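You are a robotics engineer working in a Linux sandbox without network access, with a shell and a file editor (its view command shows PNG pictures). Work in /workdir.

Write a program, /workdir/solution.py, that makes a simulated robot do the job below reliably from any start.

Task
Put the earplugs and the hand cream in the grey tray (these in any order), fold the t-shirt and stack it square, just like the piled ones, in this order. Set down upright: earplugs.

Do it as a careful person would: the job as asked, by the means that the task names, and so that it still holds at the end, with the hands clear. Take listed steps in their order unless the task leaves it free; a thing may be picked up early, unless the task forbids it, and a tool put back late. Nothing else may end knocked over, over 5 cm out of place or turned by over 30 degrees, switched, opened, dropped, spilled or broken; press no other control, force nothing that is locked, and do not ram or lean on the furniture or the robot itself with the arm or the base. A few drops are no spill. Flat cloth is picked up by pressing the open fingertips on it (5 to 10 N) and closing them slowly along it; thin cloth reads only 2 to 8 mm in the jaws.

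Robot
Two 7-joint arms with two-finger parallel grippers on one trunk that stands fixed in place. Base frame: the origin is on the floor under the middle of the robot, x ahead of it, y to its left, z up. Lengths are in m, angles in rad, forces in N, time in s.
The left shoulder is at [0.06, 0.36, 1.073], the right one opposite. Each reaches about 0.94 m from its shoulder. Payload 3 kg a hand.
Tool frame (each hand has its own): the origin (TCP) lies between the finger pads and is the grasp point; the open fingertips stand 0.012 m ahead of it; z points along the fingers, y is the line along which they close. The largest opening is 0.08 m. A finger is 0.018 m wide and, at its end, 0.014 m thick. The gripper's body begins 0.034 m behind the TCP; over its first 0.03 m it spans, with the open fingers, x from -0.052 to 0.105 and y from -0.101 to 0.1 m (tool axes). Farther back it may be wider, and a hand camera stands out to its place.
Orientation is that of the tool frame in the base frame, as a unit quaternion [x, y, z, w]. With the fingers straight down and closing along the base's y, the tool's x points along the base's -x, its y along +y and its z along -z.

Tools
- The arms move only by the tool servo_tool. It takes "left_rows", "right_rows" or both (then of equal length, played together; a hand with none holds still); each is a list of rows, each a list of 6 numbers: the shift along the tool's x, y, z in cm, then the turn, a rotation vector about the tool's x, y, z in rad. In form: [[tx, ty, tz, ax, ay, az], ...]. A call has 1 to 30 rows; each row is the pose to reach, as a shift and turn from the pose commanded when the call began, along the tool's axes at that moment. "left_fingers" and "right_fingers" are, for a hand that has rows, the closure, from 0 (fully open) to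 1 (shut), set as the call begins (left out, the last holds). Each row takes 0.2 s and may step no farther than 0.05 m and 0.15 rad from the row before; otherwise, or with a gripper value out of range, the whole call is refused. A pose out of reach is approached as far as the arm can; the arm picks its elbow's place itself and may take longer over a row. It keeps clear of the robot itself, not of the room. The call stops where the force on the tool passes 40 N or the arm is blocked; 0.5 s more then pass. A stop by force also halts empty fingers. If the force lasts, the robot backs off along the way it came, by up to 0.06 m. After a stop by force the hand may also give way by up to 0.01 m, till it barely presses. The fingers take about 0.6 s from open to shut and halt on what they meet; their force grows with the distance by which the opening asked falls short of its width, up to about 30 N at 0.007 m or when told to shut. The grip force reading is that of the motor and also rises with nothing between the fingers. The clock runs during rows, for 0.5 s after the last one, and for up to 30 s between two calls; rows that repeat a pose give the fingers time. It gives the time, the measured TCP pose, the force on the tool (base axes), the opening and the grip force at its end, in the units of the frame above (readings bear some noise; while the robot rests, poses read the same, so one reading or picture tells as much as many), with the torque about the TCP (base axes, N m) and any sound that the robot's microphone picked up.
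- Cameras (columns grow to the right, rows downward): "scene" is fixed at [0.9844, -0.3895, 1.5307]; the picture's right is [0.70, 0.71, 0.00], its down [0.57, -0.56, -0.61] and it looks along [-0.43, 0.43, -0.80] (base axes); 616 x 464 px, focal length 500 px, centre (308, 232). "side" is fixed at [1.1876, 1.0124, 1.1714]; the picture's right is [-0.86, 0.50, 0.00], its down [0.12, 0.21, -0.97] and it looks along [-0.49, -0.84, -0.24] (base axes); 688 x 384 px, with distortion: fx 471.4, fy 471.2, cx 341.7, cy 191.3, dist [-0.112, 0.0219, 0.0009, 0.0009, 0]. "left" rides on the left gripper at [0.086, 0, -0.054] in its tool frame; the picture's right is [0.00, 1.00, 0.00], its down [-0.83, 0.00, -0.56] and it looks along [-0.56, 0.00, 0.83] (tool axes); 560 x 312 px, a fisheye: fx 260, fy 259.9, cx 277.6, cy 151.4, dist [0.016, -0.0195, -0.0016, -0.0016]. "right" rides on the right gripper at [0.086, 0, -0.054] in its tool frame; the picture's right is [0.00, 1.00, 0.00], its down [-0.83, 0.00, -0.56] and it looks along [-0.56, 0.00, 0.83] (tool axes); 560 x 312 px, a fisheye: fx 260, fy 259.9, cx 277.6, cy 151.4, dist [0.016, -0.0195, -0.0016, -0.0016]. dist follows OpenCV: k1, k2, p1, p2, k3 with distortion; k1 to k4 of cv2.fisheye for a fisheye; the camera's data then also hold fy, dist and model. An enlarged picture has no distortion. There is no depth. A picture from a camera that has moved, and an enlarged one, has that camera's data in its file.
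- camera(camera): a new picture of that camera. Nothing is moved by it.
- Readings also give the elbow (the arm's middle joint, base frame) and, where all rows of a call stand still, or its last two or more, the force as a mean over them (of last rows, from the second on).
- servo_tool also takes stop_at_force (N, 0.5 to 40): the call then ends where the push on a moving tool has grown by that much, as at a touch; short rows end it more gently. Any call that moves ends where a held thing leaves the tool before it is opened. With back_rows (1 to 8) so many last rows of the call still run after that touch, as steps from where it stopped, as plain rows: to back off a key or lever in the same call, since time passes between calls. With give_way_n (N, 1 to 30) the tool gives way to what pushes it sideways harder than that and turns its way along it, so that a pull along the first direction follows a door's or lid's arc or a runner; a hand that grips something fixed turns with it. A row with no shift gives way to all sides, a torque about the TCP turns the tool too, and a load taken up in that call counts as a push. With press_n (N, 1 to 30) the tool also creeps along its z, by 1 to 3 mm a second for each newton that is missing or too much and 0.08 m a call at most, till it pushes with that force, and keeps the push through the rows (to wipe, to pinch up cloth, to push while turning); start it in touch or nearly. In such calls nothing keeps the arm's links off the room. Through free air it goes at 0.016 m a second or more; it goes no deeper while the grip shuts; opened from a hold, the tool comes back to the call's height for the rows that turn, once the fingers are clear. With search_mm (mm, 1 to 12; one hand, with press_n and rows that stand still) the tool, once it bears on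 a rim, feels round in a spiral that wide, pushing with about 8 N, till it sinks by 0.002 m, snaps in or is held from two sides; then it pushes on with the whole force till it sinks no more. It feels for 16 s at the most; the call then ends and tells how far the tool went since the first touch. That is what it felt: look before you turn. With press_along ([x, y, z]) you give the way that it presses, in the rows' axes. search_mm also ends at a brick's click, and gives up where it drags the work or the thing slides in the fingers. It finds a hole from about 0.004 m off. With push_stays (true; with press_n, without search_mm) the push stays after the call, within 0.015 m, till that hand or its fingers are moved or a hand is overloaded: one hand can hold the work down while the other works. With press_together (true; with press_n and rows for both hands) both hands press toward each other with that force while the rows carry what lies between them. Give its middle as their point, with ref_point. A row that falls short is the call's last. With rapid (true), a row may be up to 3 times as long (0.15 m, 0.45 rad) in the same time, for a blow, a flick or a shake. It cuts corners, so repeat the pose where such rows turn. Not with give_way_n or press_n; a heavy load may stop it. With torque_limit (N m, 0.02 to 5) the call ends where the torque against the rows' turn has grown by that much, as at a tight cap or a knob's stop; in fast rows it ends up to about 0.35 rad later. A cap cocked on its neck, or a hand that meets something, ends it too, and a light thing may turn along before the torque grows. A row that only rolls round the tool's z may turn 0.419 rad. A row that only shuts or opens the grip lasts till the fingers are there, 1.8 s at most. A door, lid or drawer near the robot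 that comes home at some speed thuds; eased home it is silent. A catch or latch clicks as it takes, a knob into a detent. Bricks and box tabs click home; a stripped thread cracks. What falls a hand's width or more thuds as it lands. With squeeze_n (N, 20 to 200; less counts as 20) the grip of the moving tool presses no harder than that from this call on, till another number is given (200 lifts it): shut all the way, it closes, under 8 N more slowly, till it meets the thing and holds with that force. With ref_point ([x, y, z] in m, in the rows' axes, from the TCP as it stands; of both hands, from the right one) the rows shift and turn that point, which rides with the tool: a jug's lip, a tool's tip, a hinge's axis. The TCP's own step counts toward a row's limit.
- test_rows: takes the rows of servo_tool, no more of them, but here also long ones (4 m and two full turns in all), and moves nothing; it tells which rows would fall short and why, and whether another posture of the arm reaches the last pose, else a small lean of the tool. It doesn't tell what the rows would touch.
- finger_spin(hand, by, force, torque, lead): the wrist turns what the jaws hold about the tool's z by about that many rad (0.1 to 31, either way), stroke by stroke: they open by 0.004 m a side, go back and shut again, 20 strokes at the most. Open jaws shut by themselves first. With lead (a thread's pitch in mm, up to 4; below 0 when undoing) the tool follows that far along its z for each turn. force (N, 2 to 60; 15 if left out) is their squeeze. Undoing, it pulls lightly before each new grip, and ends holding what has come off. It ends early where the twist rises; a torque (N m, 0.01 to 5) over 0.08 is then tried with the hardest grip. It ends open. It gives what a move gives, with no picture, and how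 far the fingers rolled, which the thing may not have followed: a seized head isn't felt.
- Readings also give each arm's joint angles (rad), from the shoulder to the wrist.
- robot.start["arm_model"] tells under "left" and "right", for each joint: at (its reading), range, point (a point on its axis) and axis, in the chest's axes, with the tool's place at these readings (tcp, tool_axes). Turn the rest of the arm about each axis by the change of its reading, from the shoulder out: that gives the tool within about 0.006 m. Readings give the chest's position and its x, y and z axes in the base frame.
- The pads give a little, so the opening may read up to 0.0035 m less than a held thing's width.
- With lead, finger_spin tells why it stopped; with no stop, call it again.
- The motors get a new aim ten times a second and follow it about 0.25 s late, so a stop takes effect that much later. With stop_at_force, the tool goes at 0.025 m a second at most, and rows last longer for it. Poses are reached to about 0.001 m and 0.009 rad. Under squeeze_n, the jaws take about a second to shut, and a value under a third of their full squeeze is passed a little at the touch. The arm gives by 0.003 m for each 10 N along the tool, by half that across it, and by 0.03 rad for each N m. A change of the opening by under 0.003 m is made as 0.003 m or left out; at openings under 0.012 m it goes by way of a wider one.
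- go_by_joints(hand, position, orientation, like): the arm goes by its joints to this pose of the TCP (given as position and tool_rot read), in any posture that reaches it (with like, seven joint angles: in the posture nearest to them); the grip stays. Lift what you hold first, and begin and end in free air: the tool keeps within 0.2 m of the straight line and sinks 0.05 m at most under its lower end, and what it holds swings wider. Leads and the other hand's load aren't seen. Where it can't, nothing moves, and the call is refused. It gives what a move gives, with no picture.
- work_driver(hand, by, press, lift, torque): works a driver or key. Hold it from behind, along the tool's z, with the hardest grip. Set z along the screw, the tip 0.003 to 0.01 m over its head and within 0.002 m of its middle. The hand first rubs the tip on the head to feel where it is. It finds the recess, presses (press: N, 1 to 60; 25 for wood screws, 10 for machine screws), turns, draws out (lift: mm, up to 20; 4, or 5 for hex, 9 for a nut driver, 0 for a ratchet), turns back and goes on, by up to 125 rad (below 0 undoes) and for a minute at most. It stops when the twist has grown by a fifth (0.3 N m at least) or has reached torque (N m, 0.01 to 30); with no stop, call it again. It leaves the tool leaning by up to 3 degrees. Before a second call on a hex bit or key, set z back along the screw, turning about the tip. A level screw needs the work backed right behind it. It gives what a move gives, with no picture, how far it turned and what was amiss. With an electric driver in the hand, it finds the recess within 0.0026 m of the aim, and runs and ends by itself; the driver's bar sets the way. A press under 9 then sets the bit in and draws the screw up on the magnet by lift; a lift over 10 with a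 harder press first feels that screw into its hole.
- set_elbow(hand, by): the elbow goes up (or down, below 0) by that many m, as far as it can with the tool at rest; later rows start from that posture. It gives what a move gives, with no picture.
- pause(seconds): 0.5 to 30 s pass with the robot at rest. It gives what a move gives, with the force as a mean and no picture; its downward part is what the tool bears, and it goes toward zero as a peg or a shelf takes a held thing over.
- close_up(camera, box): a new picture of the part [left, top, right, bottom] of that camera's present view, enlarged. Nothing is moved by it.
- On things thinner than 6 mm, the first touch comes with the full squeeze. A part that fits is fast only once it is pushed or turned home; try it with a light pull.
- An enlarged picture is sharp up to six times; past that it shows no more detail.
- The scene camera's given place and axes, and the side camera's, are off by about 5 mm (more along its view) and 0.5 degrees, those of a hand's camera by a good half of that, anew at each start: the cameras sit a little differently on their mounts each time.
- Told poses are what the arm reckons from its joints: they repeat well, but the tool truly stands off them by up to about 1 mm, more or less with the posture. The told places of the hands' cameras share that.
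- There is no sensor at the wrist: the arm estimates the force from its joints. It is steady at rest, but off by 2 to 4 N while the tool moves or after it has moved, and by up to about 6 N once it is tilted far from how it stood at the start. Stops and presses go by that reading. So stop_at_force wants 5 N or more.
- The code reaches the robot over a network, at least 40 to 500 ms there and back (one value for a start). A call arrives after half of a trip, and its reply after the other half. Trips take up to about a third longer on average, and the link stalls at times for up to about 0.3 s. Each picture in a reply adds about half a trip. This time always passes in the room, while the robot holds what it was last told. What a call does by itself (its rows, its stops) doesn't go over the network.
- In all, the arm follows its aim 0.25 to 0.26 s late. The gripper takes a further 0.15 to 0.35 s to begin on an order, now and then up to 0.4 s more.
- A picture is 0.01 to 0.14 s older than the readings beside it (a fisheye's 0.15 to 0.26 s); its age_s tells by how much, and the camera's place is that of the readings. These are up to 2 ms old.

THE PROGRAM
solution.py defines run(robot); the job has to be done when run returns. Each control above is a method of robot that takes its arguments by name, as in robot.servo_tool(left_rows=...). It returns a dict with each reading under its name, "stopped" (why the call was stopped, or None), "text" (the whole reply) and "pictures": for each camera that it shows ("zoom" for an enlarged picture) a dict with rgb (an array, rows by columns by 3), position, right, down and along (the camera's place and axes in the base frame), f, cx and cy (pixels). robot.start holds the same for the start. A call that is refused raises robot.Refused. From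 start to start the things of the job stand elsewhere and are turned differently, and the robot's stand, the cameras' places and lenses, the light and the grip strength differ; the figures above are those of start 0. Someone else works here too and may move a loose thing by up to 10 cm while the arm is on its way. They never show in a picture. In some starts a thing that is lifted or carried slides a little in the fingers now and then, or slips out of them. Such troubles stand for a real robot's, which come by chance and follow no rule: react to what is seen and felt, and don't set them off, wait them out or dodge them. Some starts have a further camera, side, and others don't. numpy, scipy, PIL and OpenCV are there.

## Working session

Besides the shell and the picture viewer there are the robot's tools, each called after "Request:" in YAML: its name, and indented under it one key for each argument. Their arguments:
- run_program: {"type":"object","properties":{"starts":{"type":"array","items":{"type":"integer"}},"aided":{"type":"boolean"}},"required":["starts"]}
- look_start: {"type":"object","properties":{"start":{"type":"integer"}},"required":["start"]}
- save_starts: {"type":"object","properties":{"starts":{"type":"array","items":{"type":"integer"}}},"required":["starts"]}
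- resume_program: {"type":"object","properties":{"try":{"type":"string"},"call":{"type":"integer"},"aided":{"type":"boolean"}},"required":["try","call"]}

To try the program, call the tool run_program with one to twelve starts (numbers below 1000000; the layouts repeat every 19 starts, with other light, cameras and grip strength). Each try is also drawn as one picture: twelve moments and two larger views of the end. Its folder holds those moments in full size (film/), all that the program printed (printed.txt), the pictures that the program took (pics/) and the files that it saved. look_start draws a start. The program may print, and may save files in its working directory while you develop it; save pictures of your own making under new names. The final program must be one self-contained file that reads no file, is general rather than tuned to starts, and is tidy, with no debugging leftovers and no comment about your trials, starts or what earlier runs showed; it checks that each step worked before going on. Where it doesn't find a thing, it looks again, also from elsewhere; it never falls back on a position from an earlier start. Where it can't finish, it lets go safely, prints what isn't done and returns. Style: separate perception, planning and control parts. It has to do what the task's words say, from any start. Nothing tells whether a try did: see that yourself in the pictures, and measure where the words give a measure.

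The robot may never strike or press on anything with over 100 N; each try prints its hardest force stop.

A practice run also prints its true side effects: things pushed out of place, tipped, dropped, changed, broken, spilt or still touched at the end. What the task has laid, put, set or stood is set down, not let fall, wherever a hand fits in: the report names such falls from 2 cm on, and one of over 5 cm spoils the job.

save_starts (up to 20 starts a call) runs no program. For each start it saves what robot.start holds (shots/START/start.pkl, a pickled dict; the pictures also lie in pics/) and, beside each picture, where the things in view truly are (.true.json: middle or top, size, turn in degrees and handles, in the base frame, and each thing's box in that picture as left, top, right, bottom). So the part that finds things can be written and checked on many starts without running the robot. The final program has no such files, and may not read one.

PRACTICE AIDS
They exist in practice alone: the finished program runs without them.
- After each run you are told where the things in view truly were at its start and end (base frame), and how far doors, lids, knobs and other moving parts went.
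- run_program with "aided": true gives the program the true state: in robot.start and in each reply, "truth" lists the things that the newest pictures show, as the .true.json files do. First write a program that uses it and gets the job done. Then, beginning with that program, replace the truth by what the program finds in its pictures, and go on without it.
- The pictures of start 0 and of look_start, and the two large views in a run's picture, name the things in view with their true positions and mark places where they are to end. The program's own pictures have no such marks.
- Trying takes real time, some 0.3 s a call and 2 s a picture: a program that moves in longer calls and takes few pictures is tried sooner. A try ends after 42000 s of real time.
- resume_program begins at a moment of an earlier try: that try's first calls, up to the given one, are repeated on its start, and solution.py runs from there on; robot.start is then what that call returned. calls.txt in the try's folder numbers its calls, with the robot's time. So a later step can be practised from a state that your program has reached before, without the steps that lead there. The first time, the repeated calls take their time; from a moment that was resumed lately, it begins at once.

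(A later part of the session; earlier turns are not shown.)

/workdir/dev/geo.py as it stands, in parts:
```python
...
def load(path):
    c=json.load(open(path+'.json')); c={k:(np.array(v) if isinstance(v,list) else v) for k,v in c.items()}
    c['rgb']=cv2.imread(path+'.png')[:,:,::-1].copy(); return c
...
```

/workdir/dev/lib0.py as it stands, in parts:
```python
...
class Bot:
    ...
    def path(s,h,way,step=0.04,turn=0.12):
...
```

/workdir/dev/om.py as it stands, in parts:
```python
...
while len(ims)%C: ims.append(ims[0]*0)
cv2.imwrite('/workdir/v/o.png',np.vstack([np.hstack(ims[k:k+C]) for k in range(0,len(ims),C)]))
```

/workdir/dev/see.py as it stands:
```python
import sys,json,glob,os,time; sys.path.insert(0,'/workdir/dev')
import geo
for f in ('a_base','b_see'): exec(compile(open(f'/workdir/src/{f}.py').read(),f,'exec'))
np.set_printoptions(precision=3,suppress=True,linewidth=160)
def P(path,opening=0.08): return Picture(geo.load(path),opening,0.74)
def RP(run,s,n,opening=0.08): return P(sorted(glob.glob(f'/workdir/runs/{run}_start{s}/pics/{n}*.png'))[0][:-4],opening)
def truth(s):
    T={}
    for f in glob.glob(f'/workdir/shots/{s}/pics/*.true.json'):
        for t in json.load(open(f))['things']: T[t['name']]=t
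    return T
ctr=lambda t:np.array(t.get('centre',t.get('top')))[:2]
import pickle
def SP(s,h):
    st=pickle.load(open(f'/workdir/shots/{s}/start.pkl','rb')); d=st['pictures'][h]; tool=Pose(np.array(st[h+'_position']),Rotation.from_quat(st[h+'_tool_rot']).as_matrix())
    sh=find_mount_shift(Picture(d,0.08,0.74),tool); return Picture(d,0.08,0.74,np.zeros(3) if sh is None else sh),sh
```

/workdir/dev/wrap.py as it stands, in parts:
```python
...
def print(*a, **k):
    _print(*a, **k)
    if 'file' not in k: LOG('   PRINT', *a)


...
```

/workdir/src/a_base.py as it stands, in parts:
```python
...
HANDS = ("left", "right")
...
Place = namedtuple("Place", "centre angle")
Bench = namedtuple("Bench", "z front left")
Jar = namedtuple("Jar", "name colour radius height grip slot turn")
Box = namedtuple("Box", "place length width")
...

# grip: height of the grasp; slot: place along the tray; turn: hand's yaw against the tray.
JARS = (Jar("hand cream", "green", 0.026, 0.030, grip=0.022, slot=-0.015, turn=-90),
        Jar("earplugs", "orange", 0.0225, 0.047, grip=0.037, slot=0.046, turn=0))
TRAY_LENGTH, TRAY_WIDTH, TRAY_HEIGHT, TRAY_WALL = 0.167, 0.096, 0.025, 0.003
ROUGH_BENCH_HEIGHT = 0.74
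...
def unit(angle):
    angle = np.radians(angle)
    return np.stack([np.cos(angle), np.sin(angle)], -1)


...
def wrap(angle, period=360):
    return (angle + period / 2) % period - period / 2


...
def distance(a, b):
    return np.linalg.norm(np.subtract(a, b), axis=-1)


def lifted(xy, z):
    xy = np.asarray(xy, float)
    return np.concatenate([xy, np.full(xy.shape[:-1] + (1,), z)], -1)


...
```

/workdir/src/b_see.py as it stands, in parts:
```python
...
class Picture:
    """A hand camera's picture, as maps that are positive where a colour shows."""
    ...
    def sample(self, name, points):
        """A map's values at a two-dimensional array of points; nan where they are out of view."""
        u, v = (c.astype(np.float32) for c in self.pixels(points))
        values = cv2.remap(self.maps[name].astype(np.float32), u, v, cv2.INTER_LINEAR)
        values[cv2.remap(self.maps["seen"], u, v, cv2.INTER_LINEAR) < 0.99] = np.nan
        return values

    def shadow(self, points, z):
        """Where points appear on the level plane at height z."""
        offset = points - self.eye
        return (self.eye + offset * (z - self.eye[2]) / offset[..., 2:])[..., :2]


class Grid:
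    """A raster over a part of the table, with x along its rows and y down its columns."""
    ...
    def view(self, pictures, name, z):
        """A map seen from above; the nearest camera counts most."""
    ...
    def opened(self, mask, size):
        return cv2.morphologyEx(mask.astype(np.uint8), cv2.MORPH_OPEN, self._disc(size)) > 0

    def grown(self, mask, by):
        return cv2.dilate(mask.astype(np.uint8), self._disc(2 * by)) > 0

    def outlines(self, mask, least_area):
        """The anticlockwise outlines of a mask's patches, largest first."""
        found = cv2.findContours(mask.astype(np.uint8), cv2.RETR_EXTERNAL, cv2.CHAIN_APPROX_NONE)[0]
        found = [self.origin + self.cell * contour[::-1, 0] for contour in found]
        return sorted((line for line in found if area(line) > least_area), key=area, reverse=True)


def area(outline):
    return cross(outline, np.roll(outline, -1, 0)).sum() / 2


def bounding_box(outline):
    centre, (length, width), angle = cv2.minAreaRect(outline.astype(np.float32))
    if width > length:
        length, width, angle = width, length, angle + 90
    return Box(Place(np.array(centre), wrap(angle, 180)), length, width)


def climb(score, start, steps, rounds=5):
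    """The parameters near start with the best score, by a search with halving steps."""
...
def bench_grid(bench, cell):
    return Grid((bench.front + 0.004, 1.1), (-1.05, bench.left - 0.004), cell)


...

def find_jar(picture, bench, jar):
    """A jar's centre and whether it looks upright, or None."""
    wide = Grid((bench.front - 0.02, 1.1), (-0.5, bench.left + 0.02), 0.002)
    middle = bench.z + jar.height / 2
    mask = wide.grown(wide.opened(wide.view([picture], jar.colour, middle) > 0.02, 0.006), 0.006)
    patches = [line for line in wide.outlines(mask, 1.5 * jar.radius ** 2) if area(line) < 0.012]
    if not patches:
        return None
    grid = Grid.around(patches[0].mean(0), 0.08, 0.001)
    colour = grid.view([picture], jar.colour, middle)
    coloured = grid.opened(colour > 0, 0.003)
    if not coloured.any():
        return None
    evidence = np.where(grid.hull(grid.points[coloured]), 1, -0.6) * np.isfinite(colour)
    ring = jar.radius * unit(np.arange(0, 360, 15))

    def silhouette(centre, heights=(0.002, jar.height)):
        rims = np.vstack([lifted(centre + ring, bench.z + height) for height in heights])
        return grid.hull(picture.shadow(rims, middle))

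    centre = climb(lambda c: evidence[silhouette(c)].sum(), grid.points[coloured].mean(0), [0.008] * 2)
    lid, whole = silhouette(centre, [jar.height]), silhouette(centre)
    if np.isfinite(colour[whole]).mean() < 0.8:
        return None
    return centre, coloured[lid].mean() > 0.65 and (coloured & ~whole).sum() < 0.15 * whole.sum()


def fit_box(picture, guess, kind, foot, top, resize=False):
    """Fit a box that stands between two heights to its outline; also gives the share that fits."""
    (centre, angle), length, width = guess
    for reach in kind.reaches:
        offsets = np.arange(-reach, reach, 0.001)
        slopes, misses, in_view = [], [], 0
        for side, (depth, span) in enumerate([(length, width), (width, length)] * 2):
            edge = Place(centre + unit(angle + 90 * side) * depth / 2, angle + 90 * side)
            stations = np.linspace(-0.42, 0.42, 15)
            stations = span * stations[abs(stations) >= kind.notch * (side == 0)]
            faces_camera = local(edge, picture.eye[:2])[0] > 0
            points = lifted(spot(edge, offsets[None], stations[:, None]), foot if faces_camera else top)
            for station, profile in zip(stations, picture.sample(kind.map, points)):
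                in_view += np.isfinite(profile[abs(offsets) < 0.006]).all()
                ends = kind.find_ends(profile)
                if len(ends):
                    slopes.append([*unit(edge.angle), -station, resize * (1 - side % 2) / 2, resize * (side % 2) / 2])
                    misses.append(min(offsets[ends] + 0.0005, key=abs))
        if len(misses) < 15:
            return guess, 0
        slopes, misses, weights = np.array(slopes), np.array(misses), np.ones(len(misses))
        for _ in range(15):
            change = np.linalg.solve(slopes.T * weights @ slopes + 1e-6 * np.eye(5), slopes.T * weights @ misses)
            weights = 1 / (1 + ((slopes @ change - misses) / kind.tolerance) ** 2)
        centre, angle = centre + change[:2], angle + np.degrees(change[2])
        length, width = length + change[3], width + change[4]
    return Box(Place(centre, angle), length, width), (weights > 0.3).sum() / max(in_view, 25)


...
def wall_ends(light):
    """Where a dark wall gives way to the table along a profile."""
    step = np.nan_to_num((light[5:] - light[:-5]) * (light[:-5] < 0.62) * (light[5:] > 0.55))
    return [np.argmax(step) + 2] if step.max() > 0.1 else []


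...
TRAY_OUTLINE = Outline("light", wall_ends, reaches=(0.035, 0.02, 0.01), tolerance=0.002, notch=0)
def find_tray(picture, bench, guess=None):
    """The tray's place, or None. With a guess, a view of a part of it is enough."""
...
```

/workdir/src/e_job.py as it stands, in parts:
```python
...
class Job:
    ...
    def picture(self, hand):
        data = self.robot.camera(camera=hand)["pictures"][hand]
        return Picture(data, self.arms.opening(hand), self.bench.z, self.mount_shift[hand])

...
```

View /workdir/v/m.png

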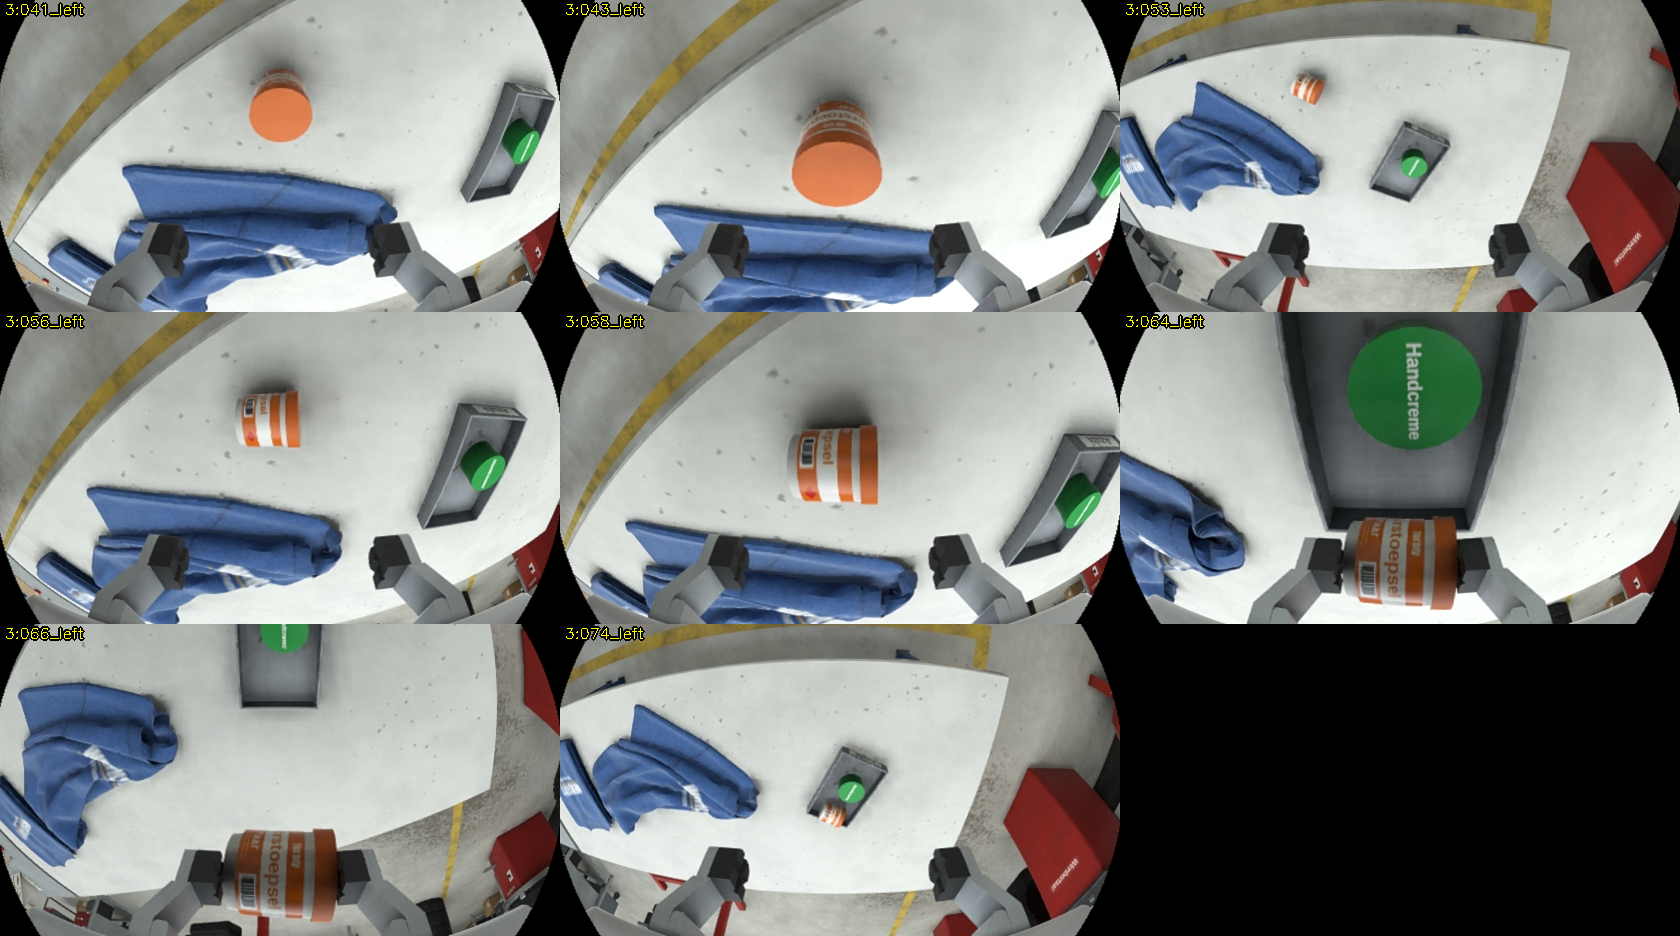

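```bash
cd /workdir && cp -r src src_v1 && python3 - <<'EOF'
import re
a=open('src/a_base.py').read()
a=a.replace('''Jar = namedtuple("Jar", "name colour radius height grip slot turn")''','''Jar = namedtuple("Jar", "name colour bands radius height grip slot turn")''')
a=a.replace('''# grip: height of the grasp; slot: place along the tray; turn: hand's yaw against the tray.
JARS = (Jar("hand cream", "green", 0.026, 0.030, grip=0.022, slot=-0.015, turn=-90),
        Jar("earplugs", "orange", 0.0225, 0.047, grip=0.037, slot=0.046, turn=0))
TRAY_LENGTH, TRAY_WIDTH, TRAY_HEIGHT, TRAY_WALL = 0.167, 0.096, 0.025, 0.003''','''# bands: heights between which the side is coloured; grip: height of the grasp;
# slot: preferred place along the tray; turn: the hand's yaw against the tray when setting down.
JARS = (Jar("hand cream", "green", ((0.002, 0.030),), 0.026, 0.030, grip=0.022, slot=-0.015, turn=-90),
        Jar("earplugs", "orange", ((0.005, 0.017), (0.026, 0.034), (0.039, 0.047)), 0.0225, 0.047,
            grip=0.037, slot=0.046, turn=0))
TRAY_LENGTH, TRAY_WIDTH, TRAY_HEIGHT, TRAY_WALL = 0.167, 0.096, 0.025, 0.004''')
open('src/a_base.py','w').write(a)
b=open('src/b_see.py').read()
i=b.index('def find_jar('); j=b.index('def fit_box(')
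b=b[:i]+'''def jar_skin(jar):
    """Points on the coloured parts of a jar, from its middle, and their normals scaled by area."""
    cell = 0.002
    around = unit(np.arange(0, 360, np.degrees(cell / jar.radius)))
    heights = np.concatenate([np.arange(low + cell / 2, high, cell) for low, high in jar.bands])
    lid = Grid.around((0, 0), jar.radius, cell).points.reshape(-1, 2)
    lid = lid[distance(lid, 0) < jar.radius]
    points = np.vstack([lifted(lid, jar.height), *(lifted(jar.radius * around, height) for height in heights)])
    normals = np.vstack([lifted(0 * lid, 1), *[lifted(around, 0)] * len(heights)])
    return points - [0, 0, jar.height / 2], normals * cell ** 2


def find_jar(picture, bench, jar):
    """A jar's place, or None. Its angle is None if it stands; if it lies, the angle points to its lid."""
    grid, middle = bench_grid(bench, 0.002), bench.z + jar.height / 2
    on_bench = picture.shadow(lifted(grid.points, middle), bench.z)[..., 0] > bench.front
    mask = grid.grown(grid.opened((grid.view([picture], jar.colour, middle) > 0.02) & on_bench, 0.004), 0.006)
    boxes = [bounding_box(patch) for patch in grid.outlines(mask, 1.5 * jar.radius ** 2)]
    boxes = [box for box in boxes if box.width > 0.03 and box.length < 0.16]
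    if not boxes:
        return None
    points, normals = jar_skin(jar)

    def agreement(x, y, angle=None):
        """The coloured area that the jar would show there less the uncoloured, and the whole area."""
        turn = np.eye(3) if angle is None else Rotation.from_euler("yz", (90, angle), degrees=True).as_matrix()
        skin = points @ turn.T + (x, y, middle if angle is None else bench.z + jar.radius)
        sight = picture.eye - skin
        shown = ((normals @ turn.T * sight).sum(1) / distance(sight, 0)).clip(0)
        return shown @ np.nan_to_num(picture.sample(jar.colour, skin[None])[0] / 0.08).clip(-1, 1), shown.sum()

    def fit(*start):
        return climb(lambda place: agreement(*place)[0], start, [0.006, 0.006, 12][:len(start)], 4)

    best = fit(*boxes[0].place.centre)
    if np.divide(*agreement(*best)) < 0.7:
        lying = [fit(*boxes[0].place.centre, angle) for angle in range(0, 360, 45)]
        best = max([best, *lying], key=lambda place: agreement(*place)[0])
    if np.divide(*agreement(*best)) < 0.3:
        return None
    note("jar", jar.name, best, np.divide(*agreement(*best)))
    return Place(best[:2], wrap(best[2]) if len(best) == 3 else None)


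'''+b[j:]
open('src/b_see.py','w').write(b)
EOF
cat >> dev/see.py <<'EOF'
def note(*a): NOTES.append(a)
NOTES=[]
import re
def calls(run,s):
    """yield (picture path, log line, truth dict, state) for each camera call of a logged run"""
    d=f'/workdir/runs/{run}_start{s}'; pics=[f[:-4] for f in sorted(glob.glob(d+'/pics/*.png')) if '/000_' not in f]
    L=open(d+'/log.txt').read().split('\n'); out=[]; st={}; op={'l':0.08,'r':0.08}
    for l in L:
        if l.startswith('STATE') and not st: st=eval(l.split(' ',3)[3])
    for l in L:
        for h,o in re.findall(r'\| ([lr]) .*? o([\d.]+) g',l): op[h]=float(o)/1000
        m=re.match(r'\[\d+\] \S+ (left|right|scene|side) ',l)
        if m: out.append([pics[len(out)],l,{},m[1],op.get(m[1][0],0)])
        m=re.match(r'      T ([a-z ]+) ([-\d.,]+) \S+$',l)
        if m: out[-1][2][m[1]]=np.array(eval(m[2]))
    for f,l,T,h,o in out:
        if h in HANDS: yield Picture(geo.load(f),o,0.74,st['mount_shift'][h]),os.path.basename(f),l,T,st
EOF
cat > /tmp/t.py <<'EOF'
exec(open('/workdir/dev/see.py').read())
for s in (0,3,4,8,9,13):
    o=[]
    for p,f,l,T,st in calls('030',s):
        if 'set_in' in l or 'right' in f or 'survey' in l: continue
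        for j in JARS:
            if j.name in T:
                t=time.time(); NOTES.clear(); r=find_jar(p,st['bench'],j)
                o.append(f"{f[:3]}{j.name[0]}:"+('None' if r is None else f"{(r.centre-T[j.name][:2])[0]*1000:.0f},{(r.centre-T[j.name][:2])[1]*1000:.0f}/{NOTES[-1][-1]:.2f}"+('' if r.angle is None else f' LIE{r.angle:.0f}'))+(f'({time.time()-t:.1f}s)' if time.time()-t>0.25 else ''))
    print(s,' '.join(o[:26]))
EOF
python3 /tmp/t.py
```

```text
0 018h:-2,-2/0.67(0.3s) 018e:-1,-1/0.61 020h:-0,-3/0.69 020e:-2,-29/0.46 LIE110 022h:1,-1/0.74 022e:None 036h:3,-1/0.76 036e:0,-2/0.59 039h:None 039e:1,-1/0.71 041h:None 041e:18,-17/0.63 LIE136 057h:2,0/0.79 057e:1,-1/0.62 059h:1,-0/0.79 059e:0,-1/0.65 069h:5,0/0.77 069e:5,0/0.66 072h:4,-1/0.78 072e:3,-1/0.66 082h:0,-1/0.75 082e:-1,-1/0.63
3 020h:-2,-1/0.69 020e:-1,-1/0.58 023h:1,-1/0.69 023e:-1,-2/0.71 025h:-0,-1/0.77 025e:None 039h:-1,2/0.75 039e:-1,2/0.57 041h:6,4/0.87 041e:2,-1/0.67 043h:19,14/0.31 043e:23,-14/0.65 LIE150 053h:-2,3/0.76 053e:-5,3/0.31 LIE63 056h:10,3/0.87 056e:0,-2/0.40 LIE64 058h:11,7/0.76 058e:-2,-1/0.37 LIE63 074h:4,-2/0.79 074e:None
4 018h:-2,-2/0.60 018e:-2,-0/0.63 021h:0,-0/0.63 021e:0,0/0.73 023h:1,-1/0.73 023e:-15,-31/0.42 LIE90 037h:2,1/0.78 037e:-3,-0/0.64 040h:3,5/0.87 040e:-1,-1/0.67 042h:2,4/0.67 042e:24,7/0.63 LIE-164 058h:2,2/0.82 058e:0,1/0.62 061h:2,2/0.75 061e:-1,-1/0.63 071h:3,1/0.76 071e:1,-1/0.65 073h:3,1/0.75 073e:1,0/0.66 083h:1,1/0.75 083e:1,-0/0.64
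8 021h:-4,1/0.62 021e:-4,1/0.57 024h:1,-0/0.67 024e:0,0/0.70 026h:1,-1/0.75 026e:1,-1/0.72 040h:-2,1/0.71 040e:-5,1/0.57 042h:None 042e:0,2/0.70 044h:None 044e:1,-0/0.69 060h:-2,2/0.80 060e:-4,1/0.51 063h:1,2/0.78 063e:1,1/0.52 070h:2,3/0.76 070e:3,2/0.61 078h:-3,4/0.71 078e:-4,2/0.57 085h:-1,2/0.79 085e:-2,1/0.59
9 019h:-12,-2/0.55 LIE108 019e:-4,-3/0.62 022h:-1,0/0.54 022e:-25,-28/0.71 LIE51 024h:-0,-0/0.60 024e:None 040h:1,-2/0.56 040e:-2,-3/0.56 043h:6,4/0.60 043e:-0,-2/0.68 047h:-0,-3/0.58 047e:-4,-2/0.64 050h:8,7/0.59 050e:1,-1/0.73 055h:-0,-2/0.60 055e:-3,-2/0.63 057h:9,6/0.62 057e:1,-2/0.73 062h:2,-3/0.60 062e:-2,-2/0.64 064h:6,4/0.59 064e:-1,-1/0.69 069h:-1,-2/0.58 069e:-3,-1/0.62 072h:7,6/0.60 072e:0,-2/0.70
13 022h:-2,-1/0.63 022e:-2,0/0.69 024h:-1,-1/0.66 024e:-0,0/0.70 027h:-1,-0/0.69 027e:None 043h:2,-1/0.70 043e:-2,0/0.70 046h:4,2/0.84 046e:-2,-1/0.66 048h:None 048e:25,7/0.64 LIE-164 065h:3,-1/0.76 065e:-1,-1/0.47 067h:4,-1/0.78 067e:0,-3/0.49 077h:3,-1/0.79 077e:-0,-2/0.52 080h:4,-1/0.77 080e:0,-2/0.53 090h:2,-0/0.76 090e:27,-1/0.49 LIE177
```

```bash
cd /workdir && cat > /tmp/t.py <<'EOF'
exec(open('/workdir/dev/see.py').read())
ims=[]
for s,n in ((0,'041'),(3,'043'),(4,'042'),(8,'044'),(13,'048'),(3,'058')):
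    for p,f,l,T,st in calls('030',s):
        if f[:3]!=n: continue
        c=T['earplugs']; j=JARS[1]
        hs=np.arange(-0.005,0.055,0.0005); an=np.arange(-180,180,1.5)
        R=np.eye(3) if n!='058' else Rotation.from_euler('yz',(90,63),degrees=True).as_matrix()
        pts=np.stack([lifted(0.0215*unit(an),h-0.0235) for h in hs])@R.T+c
        rgb=np.nan_to_num(p.sample('rgb',pts))[::-1,:,::-1]; o=np.nan_to_num(p.sample('orange',pts))[::-1]
        ims.append(np.vstack([rgb,np.repeat(np.clip(128+o*600,0,255)[...,None],3,2)]))
cv2.imwrite('/workdir/v/o.png',np.hstack(ims).clip(0,255).astype(np.uint8))
EOF
python3 /tmp/t.py
```

```text
(no output)
```

View /workdir/v/o.png

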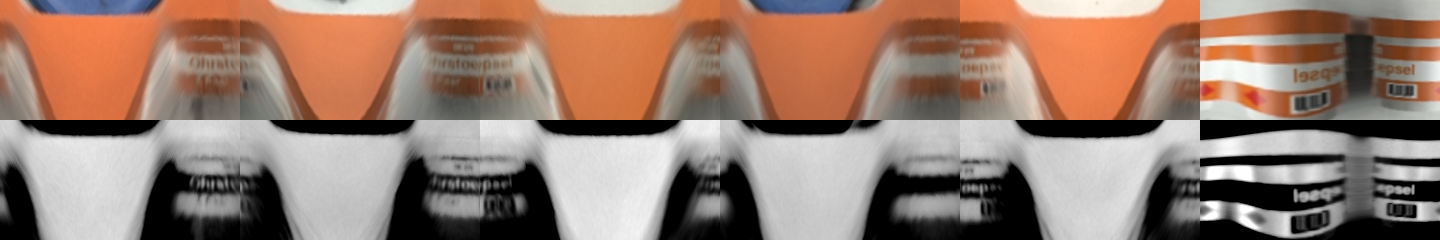

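```bash
cd /workdir && python3 - <<'EOF'
b=open('src/b_see.py').read()
b=b.replace("/ distance(sight, 0)).clip(0)","/ distance(sight, 0) ** 3).clip(0)")
b=b.replace("""    if np.divide(*agreement(*best)) < 0.7:
        lying = [fit(*boxes[0].place.centre, angle) for angle in range(0, 360, 45)]
        best = max([best, *lying], key=lambda place: agreement(*place)[0])
    if np.divide(*agreement(*best)) < 0.3:""","""    if np.divide(*agreement(*best)) < 0.5:
        lying = [fit(*boxes[0].place.centre, angle) for angle in range(0, 360, 45)]
        best = max([best, *lying], key=lambda place: agreement(*place)[0] * (1.15 if len(place) == 2 else 1))
    if np.divide(*agreement(*best)) < 0.1:""")
b=b.replace('''    note("jar", jar.name, best, np.divide(*agreement(*best)))''','''    note("jar", jar.name, best, np.divide(*agreement(*fit(*boxes[0].place.centre))), np.divide(*agreement(*best)))''')
open('src/b_see.py','w').write(b)
EOF
cat > /tmp/t.py <<'EOF'
exec(open('/workdir/dev/see.py').read())
for s in (0,3,4,8,9,13):
    o=[]
    for p,f,l,T,st in calls('030',s):
        if 'set_in' in l or 'right' in f or 'survey' in l: continue
        for j in JARS:
            if j.name in T:
                if 'pick_jar' in l and distance(T[j.name][:2],p.eye[:2])>0.11: continue
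                t=time.time(); NOTES.clear(); r=find_jar(p,st['bench'],j)
                o.append(f"{f[:3]}{j.name[0]}:"+('None' if r is None else f"{(r.centre-T[j.name][:2])[0]*1000:.0f},{(r.centre-T[j.name][:2])[1]*1000:.0f}/{NOTES[-1][-1]:.2f}"+('' if r.angle is None else f' LIE{r.angle:.0f} up{NOTES[-1][-2]:.2f}'))+(f'({time.time()-t:.1f}s)' if time.time()-t>0.25 else ''))
    print(s,' '.join(o[:26]))
EOF
python3 /tmp/t.py
```

```text
0 018h:-2,-1/0.67 018e:-1,-1/0.62 020h:-0,-3/0.70 022h:0,-1/0.75 036h:3,-1/0.76 036e:-1,-1/0.61 039e:1,-1/0.75 041e:0,-2/0.69 057h:1,-0/0.79 057e:1,-1/0.64 059h:1,-0/0.79 059e:0,-1/0.66 069h:5,0/0.78 069e:4,0/0.67 072h:4,-1/0.78 072e:3,-1/0.68 082h:0,-1/0.76 082e:-1,-1/0.65
3 020h:-2,-1/0.70 020e:-1,-1/0.60 023h:1,-1/0.71 025h:-0,-1/0.78 039h:-1,2/0.75 039e:-1,2/0.59 041e:1,-1/0.70 043e:1,-1/0.68 053h:-2,3/0.76 053e:-4,3/0.33 LIE64 up-0.06 056e:3,-4/0.40 LIE63 up-0.13 058e:-2,-1/0.39 LIE63 up-0.20 074h:4,-2/0.80 074e:None
4 018h:-2,-2/0.61 018e:-3,-0/0.66 021h:0,-0/0.65 023h:1,-1/0.75 037h:2,1/0.78 037e:-3,-0/0.66 040e:-1,-1/0.71 042e:-0,-0/0.66 058h:2,2/0.82 058e:0,1/0.64 061h:2,2/0.75 061e:-1,-1/0.66 071h:3,1/0.77 071e:1,-1/0.67 073h:3,1/0.76 073e:1,0/0.68 083h:1,1/0.75 083e:1,-0/0.66
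8 021h:-4,1/0.62 021e:-5,1/0.59 024h:1,-0/0.69 024e:0,0/0.74 026h:1,-1/0.77 026e:1,-1/0.76 040h:-2,1/0.72 040e:-5,1/0.59 042e:0,2/0.73 044e:1,-0/0.74 060h:-2,2/0.81 060e:-4,1/0.53 063h:1,2/0.78 063e:-1,1/0.54 070h:2,3/0.77 070e:3,2/0.63 078h:-3,4/0.72 078e:-4,2/0.58 085h:-1,2/0.80 085e:-2,1/0.61
9 019h:-12,-2/0.56 LIE105 up0.40 019e:-4,-3/0.63 022h:-1,0/0.56 024h:-0,-0/0.63 040h:1,-2/0.57 040e:-2,-3/0.57 043e:-0,-2/0.71 047h:-0,-3/0.59 047e:-4,-2/0.65 050e:1,-1/0.76 055h:-0,-2/0.61 055e:-3,-2/0.65 057e:1,-2/0.76 062h:1,-3/0.61 062e:-2,-2/0.66 064e:-1,-1/0.73 069h:-1,-2/0.59 069e:-3,-1/0.63 072e:0,-2/0.74 077h:1,-1/0.55 077e:-1,-1/0.61 079e:-1,-2/0.73 084h:0,-1/0.62 084e:-3,-1/0.65 086e:-0,-2/0.73
13 022h:-2,-1/0.64 022e:-2,0/0.71 024h:-1,-1/0.68 027h:-1,-0/0.72 043h:1,-1/0.70 043e:-2,0/0.72 046e:-2,-1/0.70 048e:-1,-1/0.64 065h:3,-1/0.76 065e:-1,-1/0.48 067h:4,-1/0.79 067e:0,-3/0.51 077h:3,-1/0.79 077e:-0,-2/0.54 080h:4,-1/0.78 080e:0,-2/0.55 090h:2,-0/0.77 090e:0,-2/0.50
```

```bash
cd /workdir && python3 - <<'EOF'
b=open('src/b_see.py').read()
b=b.replace("box.width > 0.03 and","box.width > 0.022 and").replace("(1.15 if len(place) == 2 else 1)","(1.5 if len(place) == 2 else 1)")
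b=b.replace("if len(misses) < 15:","if len(misses) < 10:").replace("np.linspace(-0.42, 0.42, 15)","np.linspace(-0.42, 0.42, 19)").replace("max(in_view, 25)","max(in_view, 20)")
b=b.replace("step = np.nan_to_num((light[5:] - light[:-5]) * (light[:-5] < 0.62) * (light[5:] > 0.55))","step = np.nan_to_num((light[5:] - light[:-5]) * (light[:-5] < 0.8 * light[5:]) * (light[5:] > 0.55))")
open('src/b_see.py','w').write(b)
EOF
cat > /tmp/t.py <<'EOF'
exec(open('/workdir/dev/see.py').read())
rng=np.random.default_rng(0)
for s in (0,3,4,8,9,13):
    o=[]; tr=truth(s)['grey tray']; tp=Place(ctr(tr),wrap(tr['yaw']+90,180))
    for p,f,l,T,st in calls('030',s):
        b=st['bench']
        if 'slide' in l or 'tray<' in l and 'see_tray' in l: break
        if 'see_jars' in l and len(o)<8:
            r=find_tray(p,b); o.append(f"{f[:3]}:"+('None' if r is None else f"{(r.centre-tp.centre)[0]*1000:.0f},{(r.centre-tp.centre)[1]*1000:.0f},{r.angle-tp.angle:.0f}"))
        if 'set_in' in l and p.eye[2]<0.95:
            box,share=fit_box(p,Box(tp,TRAY_LENGTH,TRAY_WIDTH),TRAY_OUTLINE,b.z,b.z+TRAY_HEIGHT); r=box.place
            o.append(f"\n   ARR {f[:3]}:{(r.centre-tp.centre)[0]*1000:.0f},{(r.centre-tp.centre)[1]*1000:.0f},{r.angle-tp.angle:.0f} share {share:.2f} | moved:")
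            for a in (0,60,90,180,225,300):
                g=Place(tp.centre+0.05*unit(a),tp.angle+rng.uniform(-15,15)); r=find_tray(p,b,g)
                o.append('None' if r is None else f"{(r.centre-tp.centre)[0]*1000:.0f},{(r.centre-tp.centre)[1]*1000:.0f},{r.angle-tp.angle:.0f}")
            o.append('\n')
    print(s,' '.join(o))
EOF
python3 /tmp/t.py
```

```text
0 018:-5,-3,0 
   ARR 029:-2,5,-1 share 0.73 | moved: -3,5,-1 -2,5,-0 -3,5,-1 None -3,5,-1 -3,5,-1 
 
   ARR 047:-29,-6,0 share 0.64 | moved: -20,-4,-0 None -21,-4,-0 -28,-6,0 -21,-4,-0 -17,-4,-0 

3 020:-6,-4,0 
   ARR 031:-0,5,1 share 0.65 | moved: -0,5,0 -0,4,0 1,4,0 -1,5,0 -1,5,1 -1,5,1 
 
   ARR 064:5,-5,0 share 0.77 | moved: None None 5,-5,0 -17,6,0 3,-4,0 7,-6,0 

4 018:-4,-3,-1 
   ARR 029:-1,5,-2 share 0.58 | moved: -1,4,-1 -1,5,-2 -0,4,-1 -0,3,0 -1,5,-2 -0,3,-0 
 
   ARR 048:-23,-2,-1 share 0.67 | moved: 19,4,-1 None -23,-2,-1 -24,-2,-1 -23,-2,-1 None 

8 021:-9,-2,-0 
   ARR 032:1,3,-0 share 0.92 | moved: 0,3,-0 1,3,-0 0,3,-0 0,3,-0 1,3,-0 1,3,-0 
 
   ARR 051:-34,4,0 share 0.62 | moved: 72,-9,-0 22,-3,-0 -32,4,0 -34,4,0 -33,4,-0 None 

9 019:-10,-5,-0 
   ARR 030:-0,3,0 share 0.69 | moved: -1,3,-0 0,3,-0 -2,4,-0 -0,3,0 1,3,-0 0,3,-0 

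13 022:-5,-2,-0 
   ARR 033:-6,4,-1 share 0.42 | moved: None None None None None None 
 
   ARR 055:-21,-5,-0 share 0.65 | moved: -20,-6,0 13,5,-0 -21,-6,-0 -24,-7,-0 -23,-6,-0 -25,-7,0 
```

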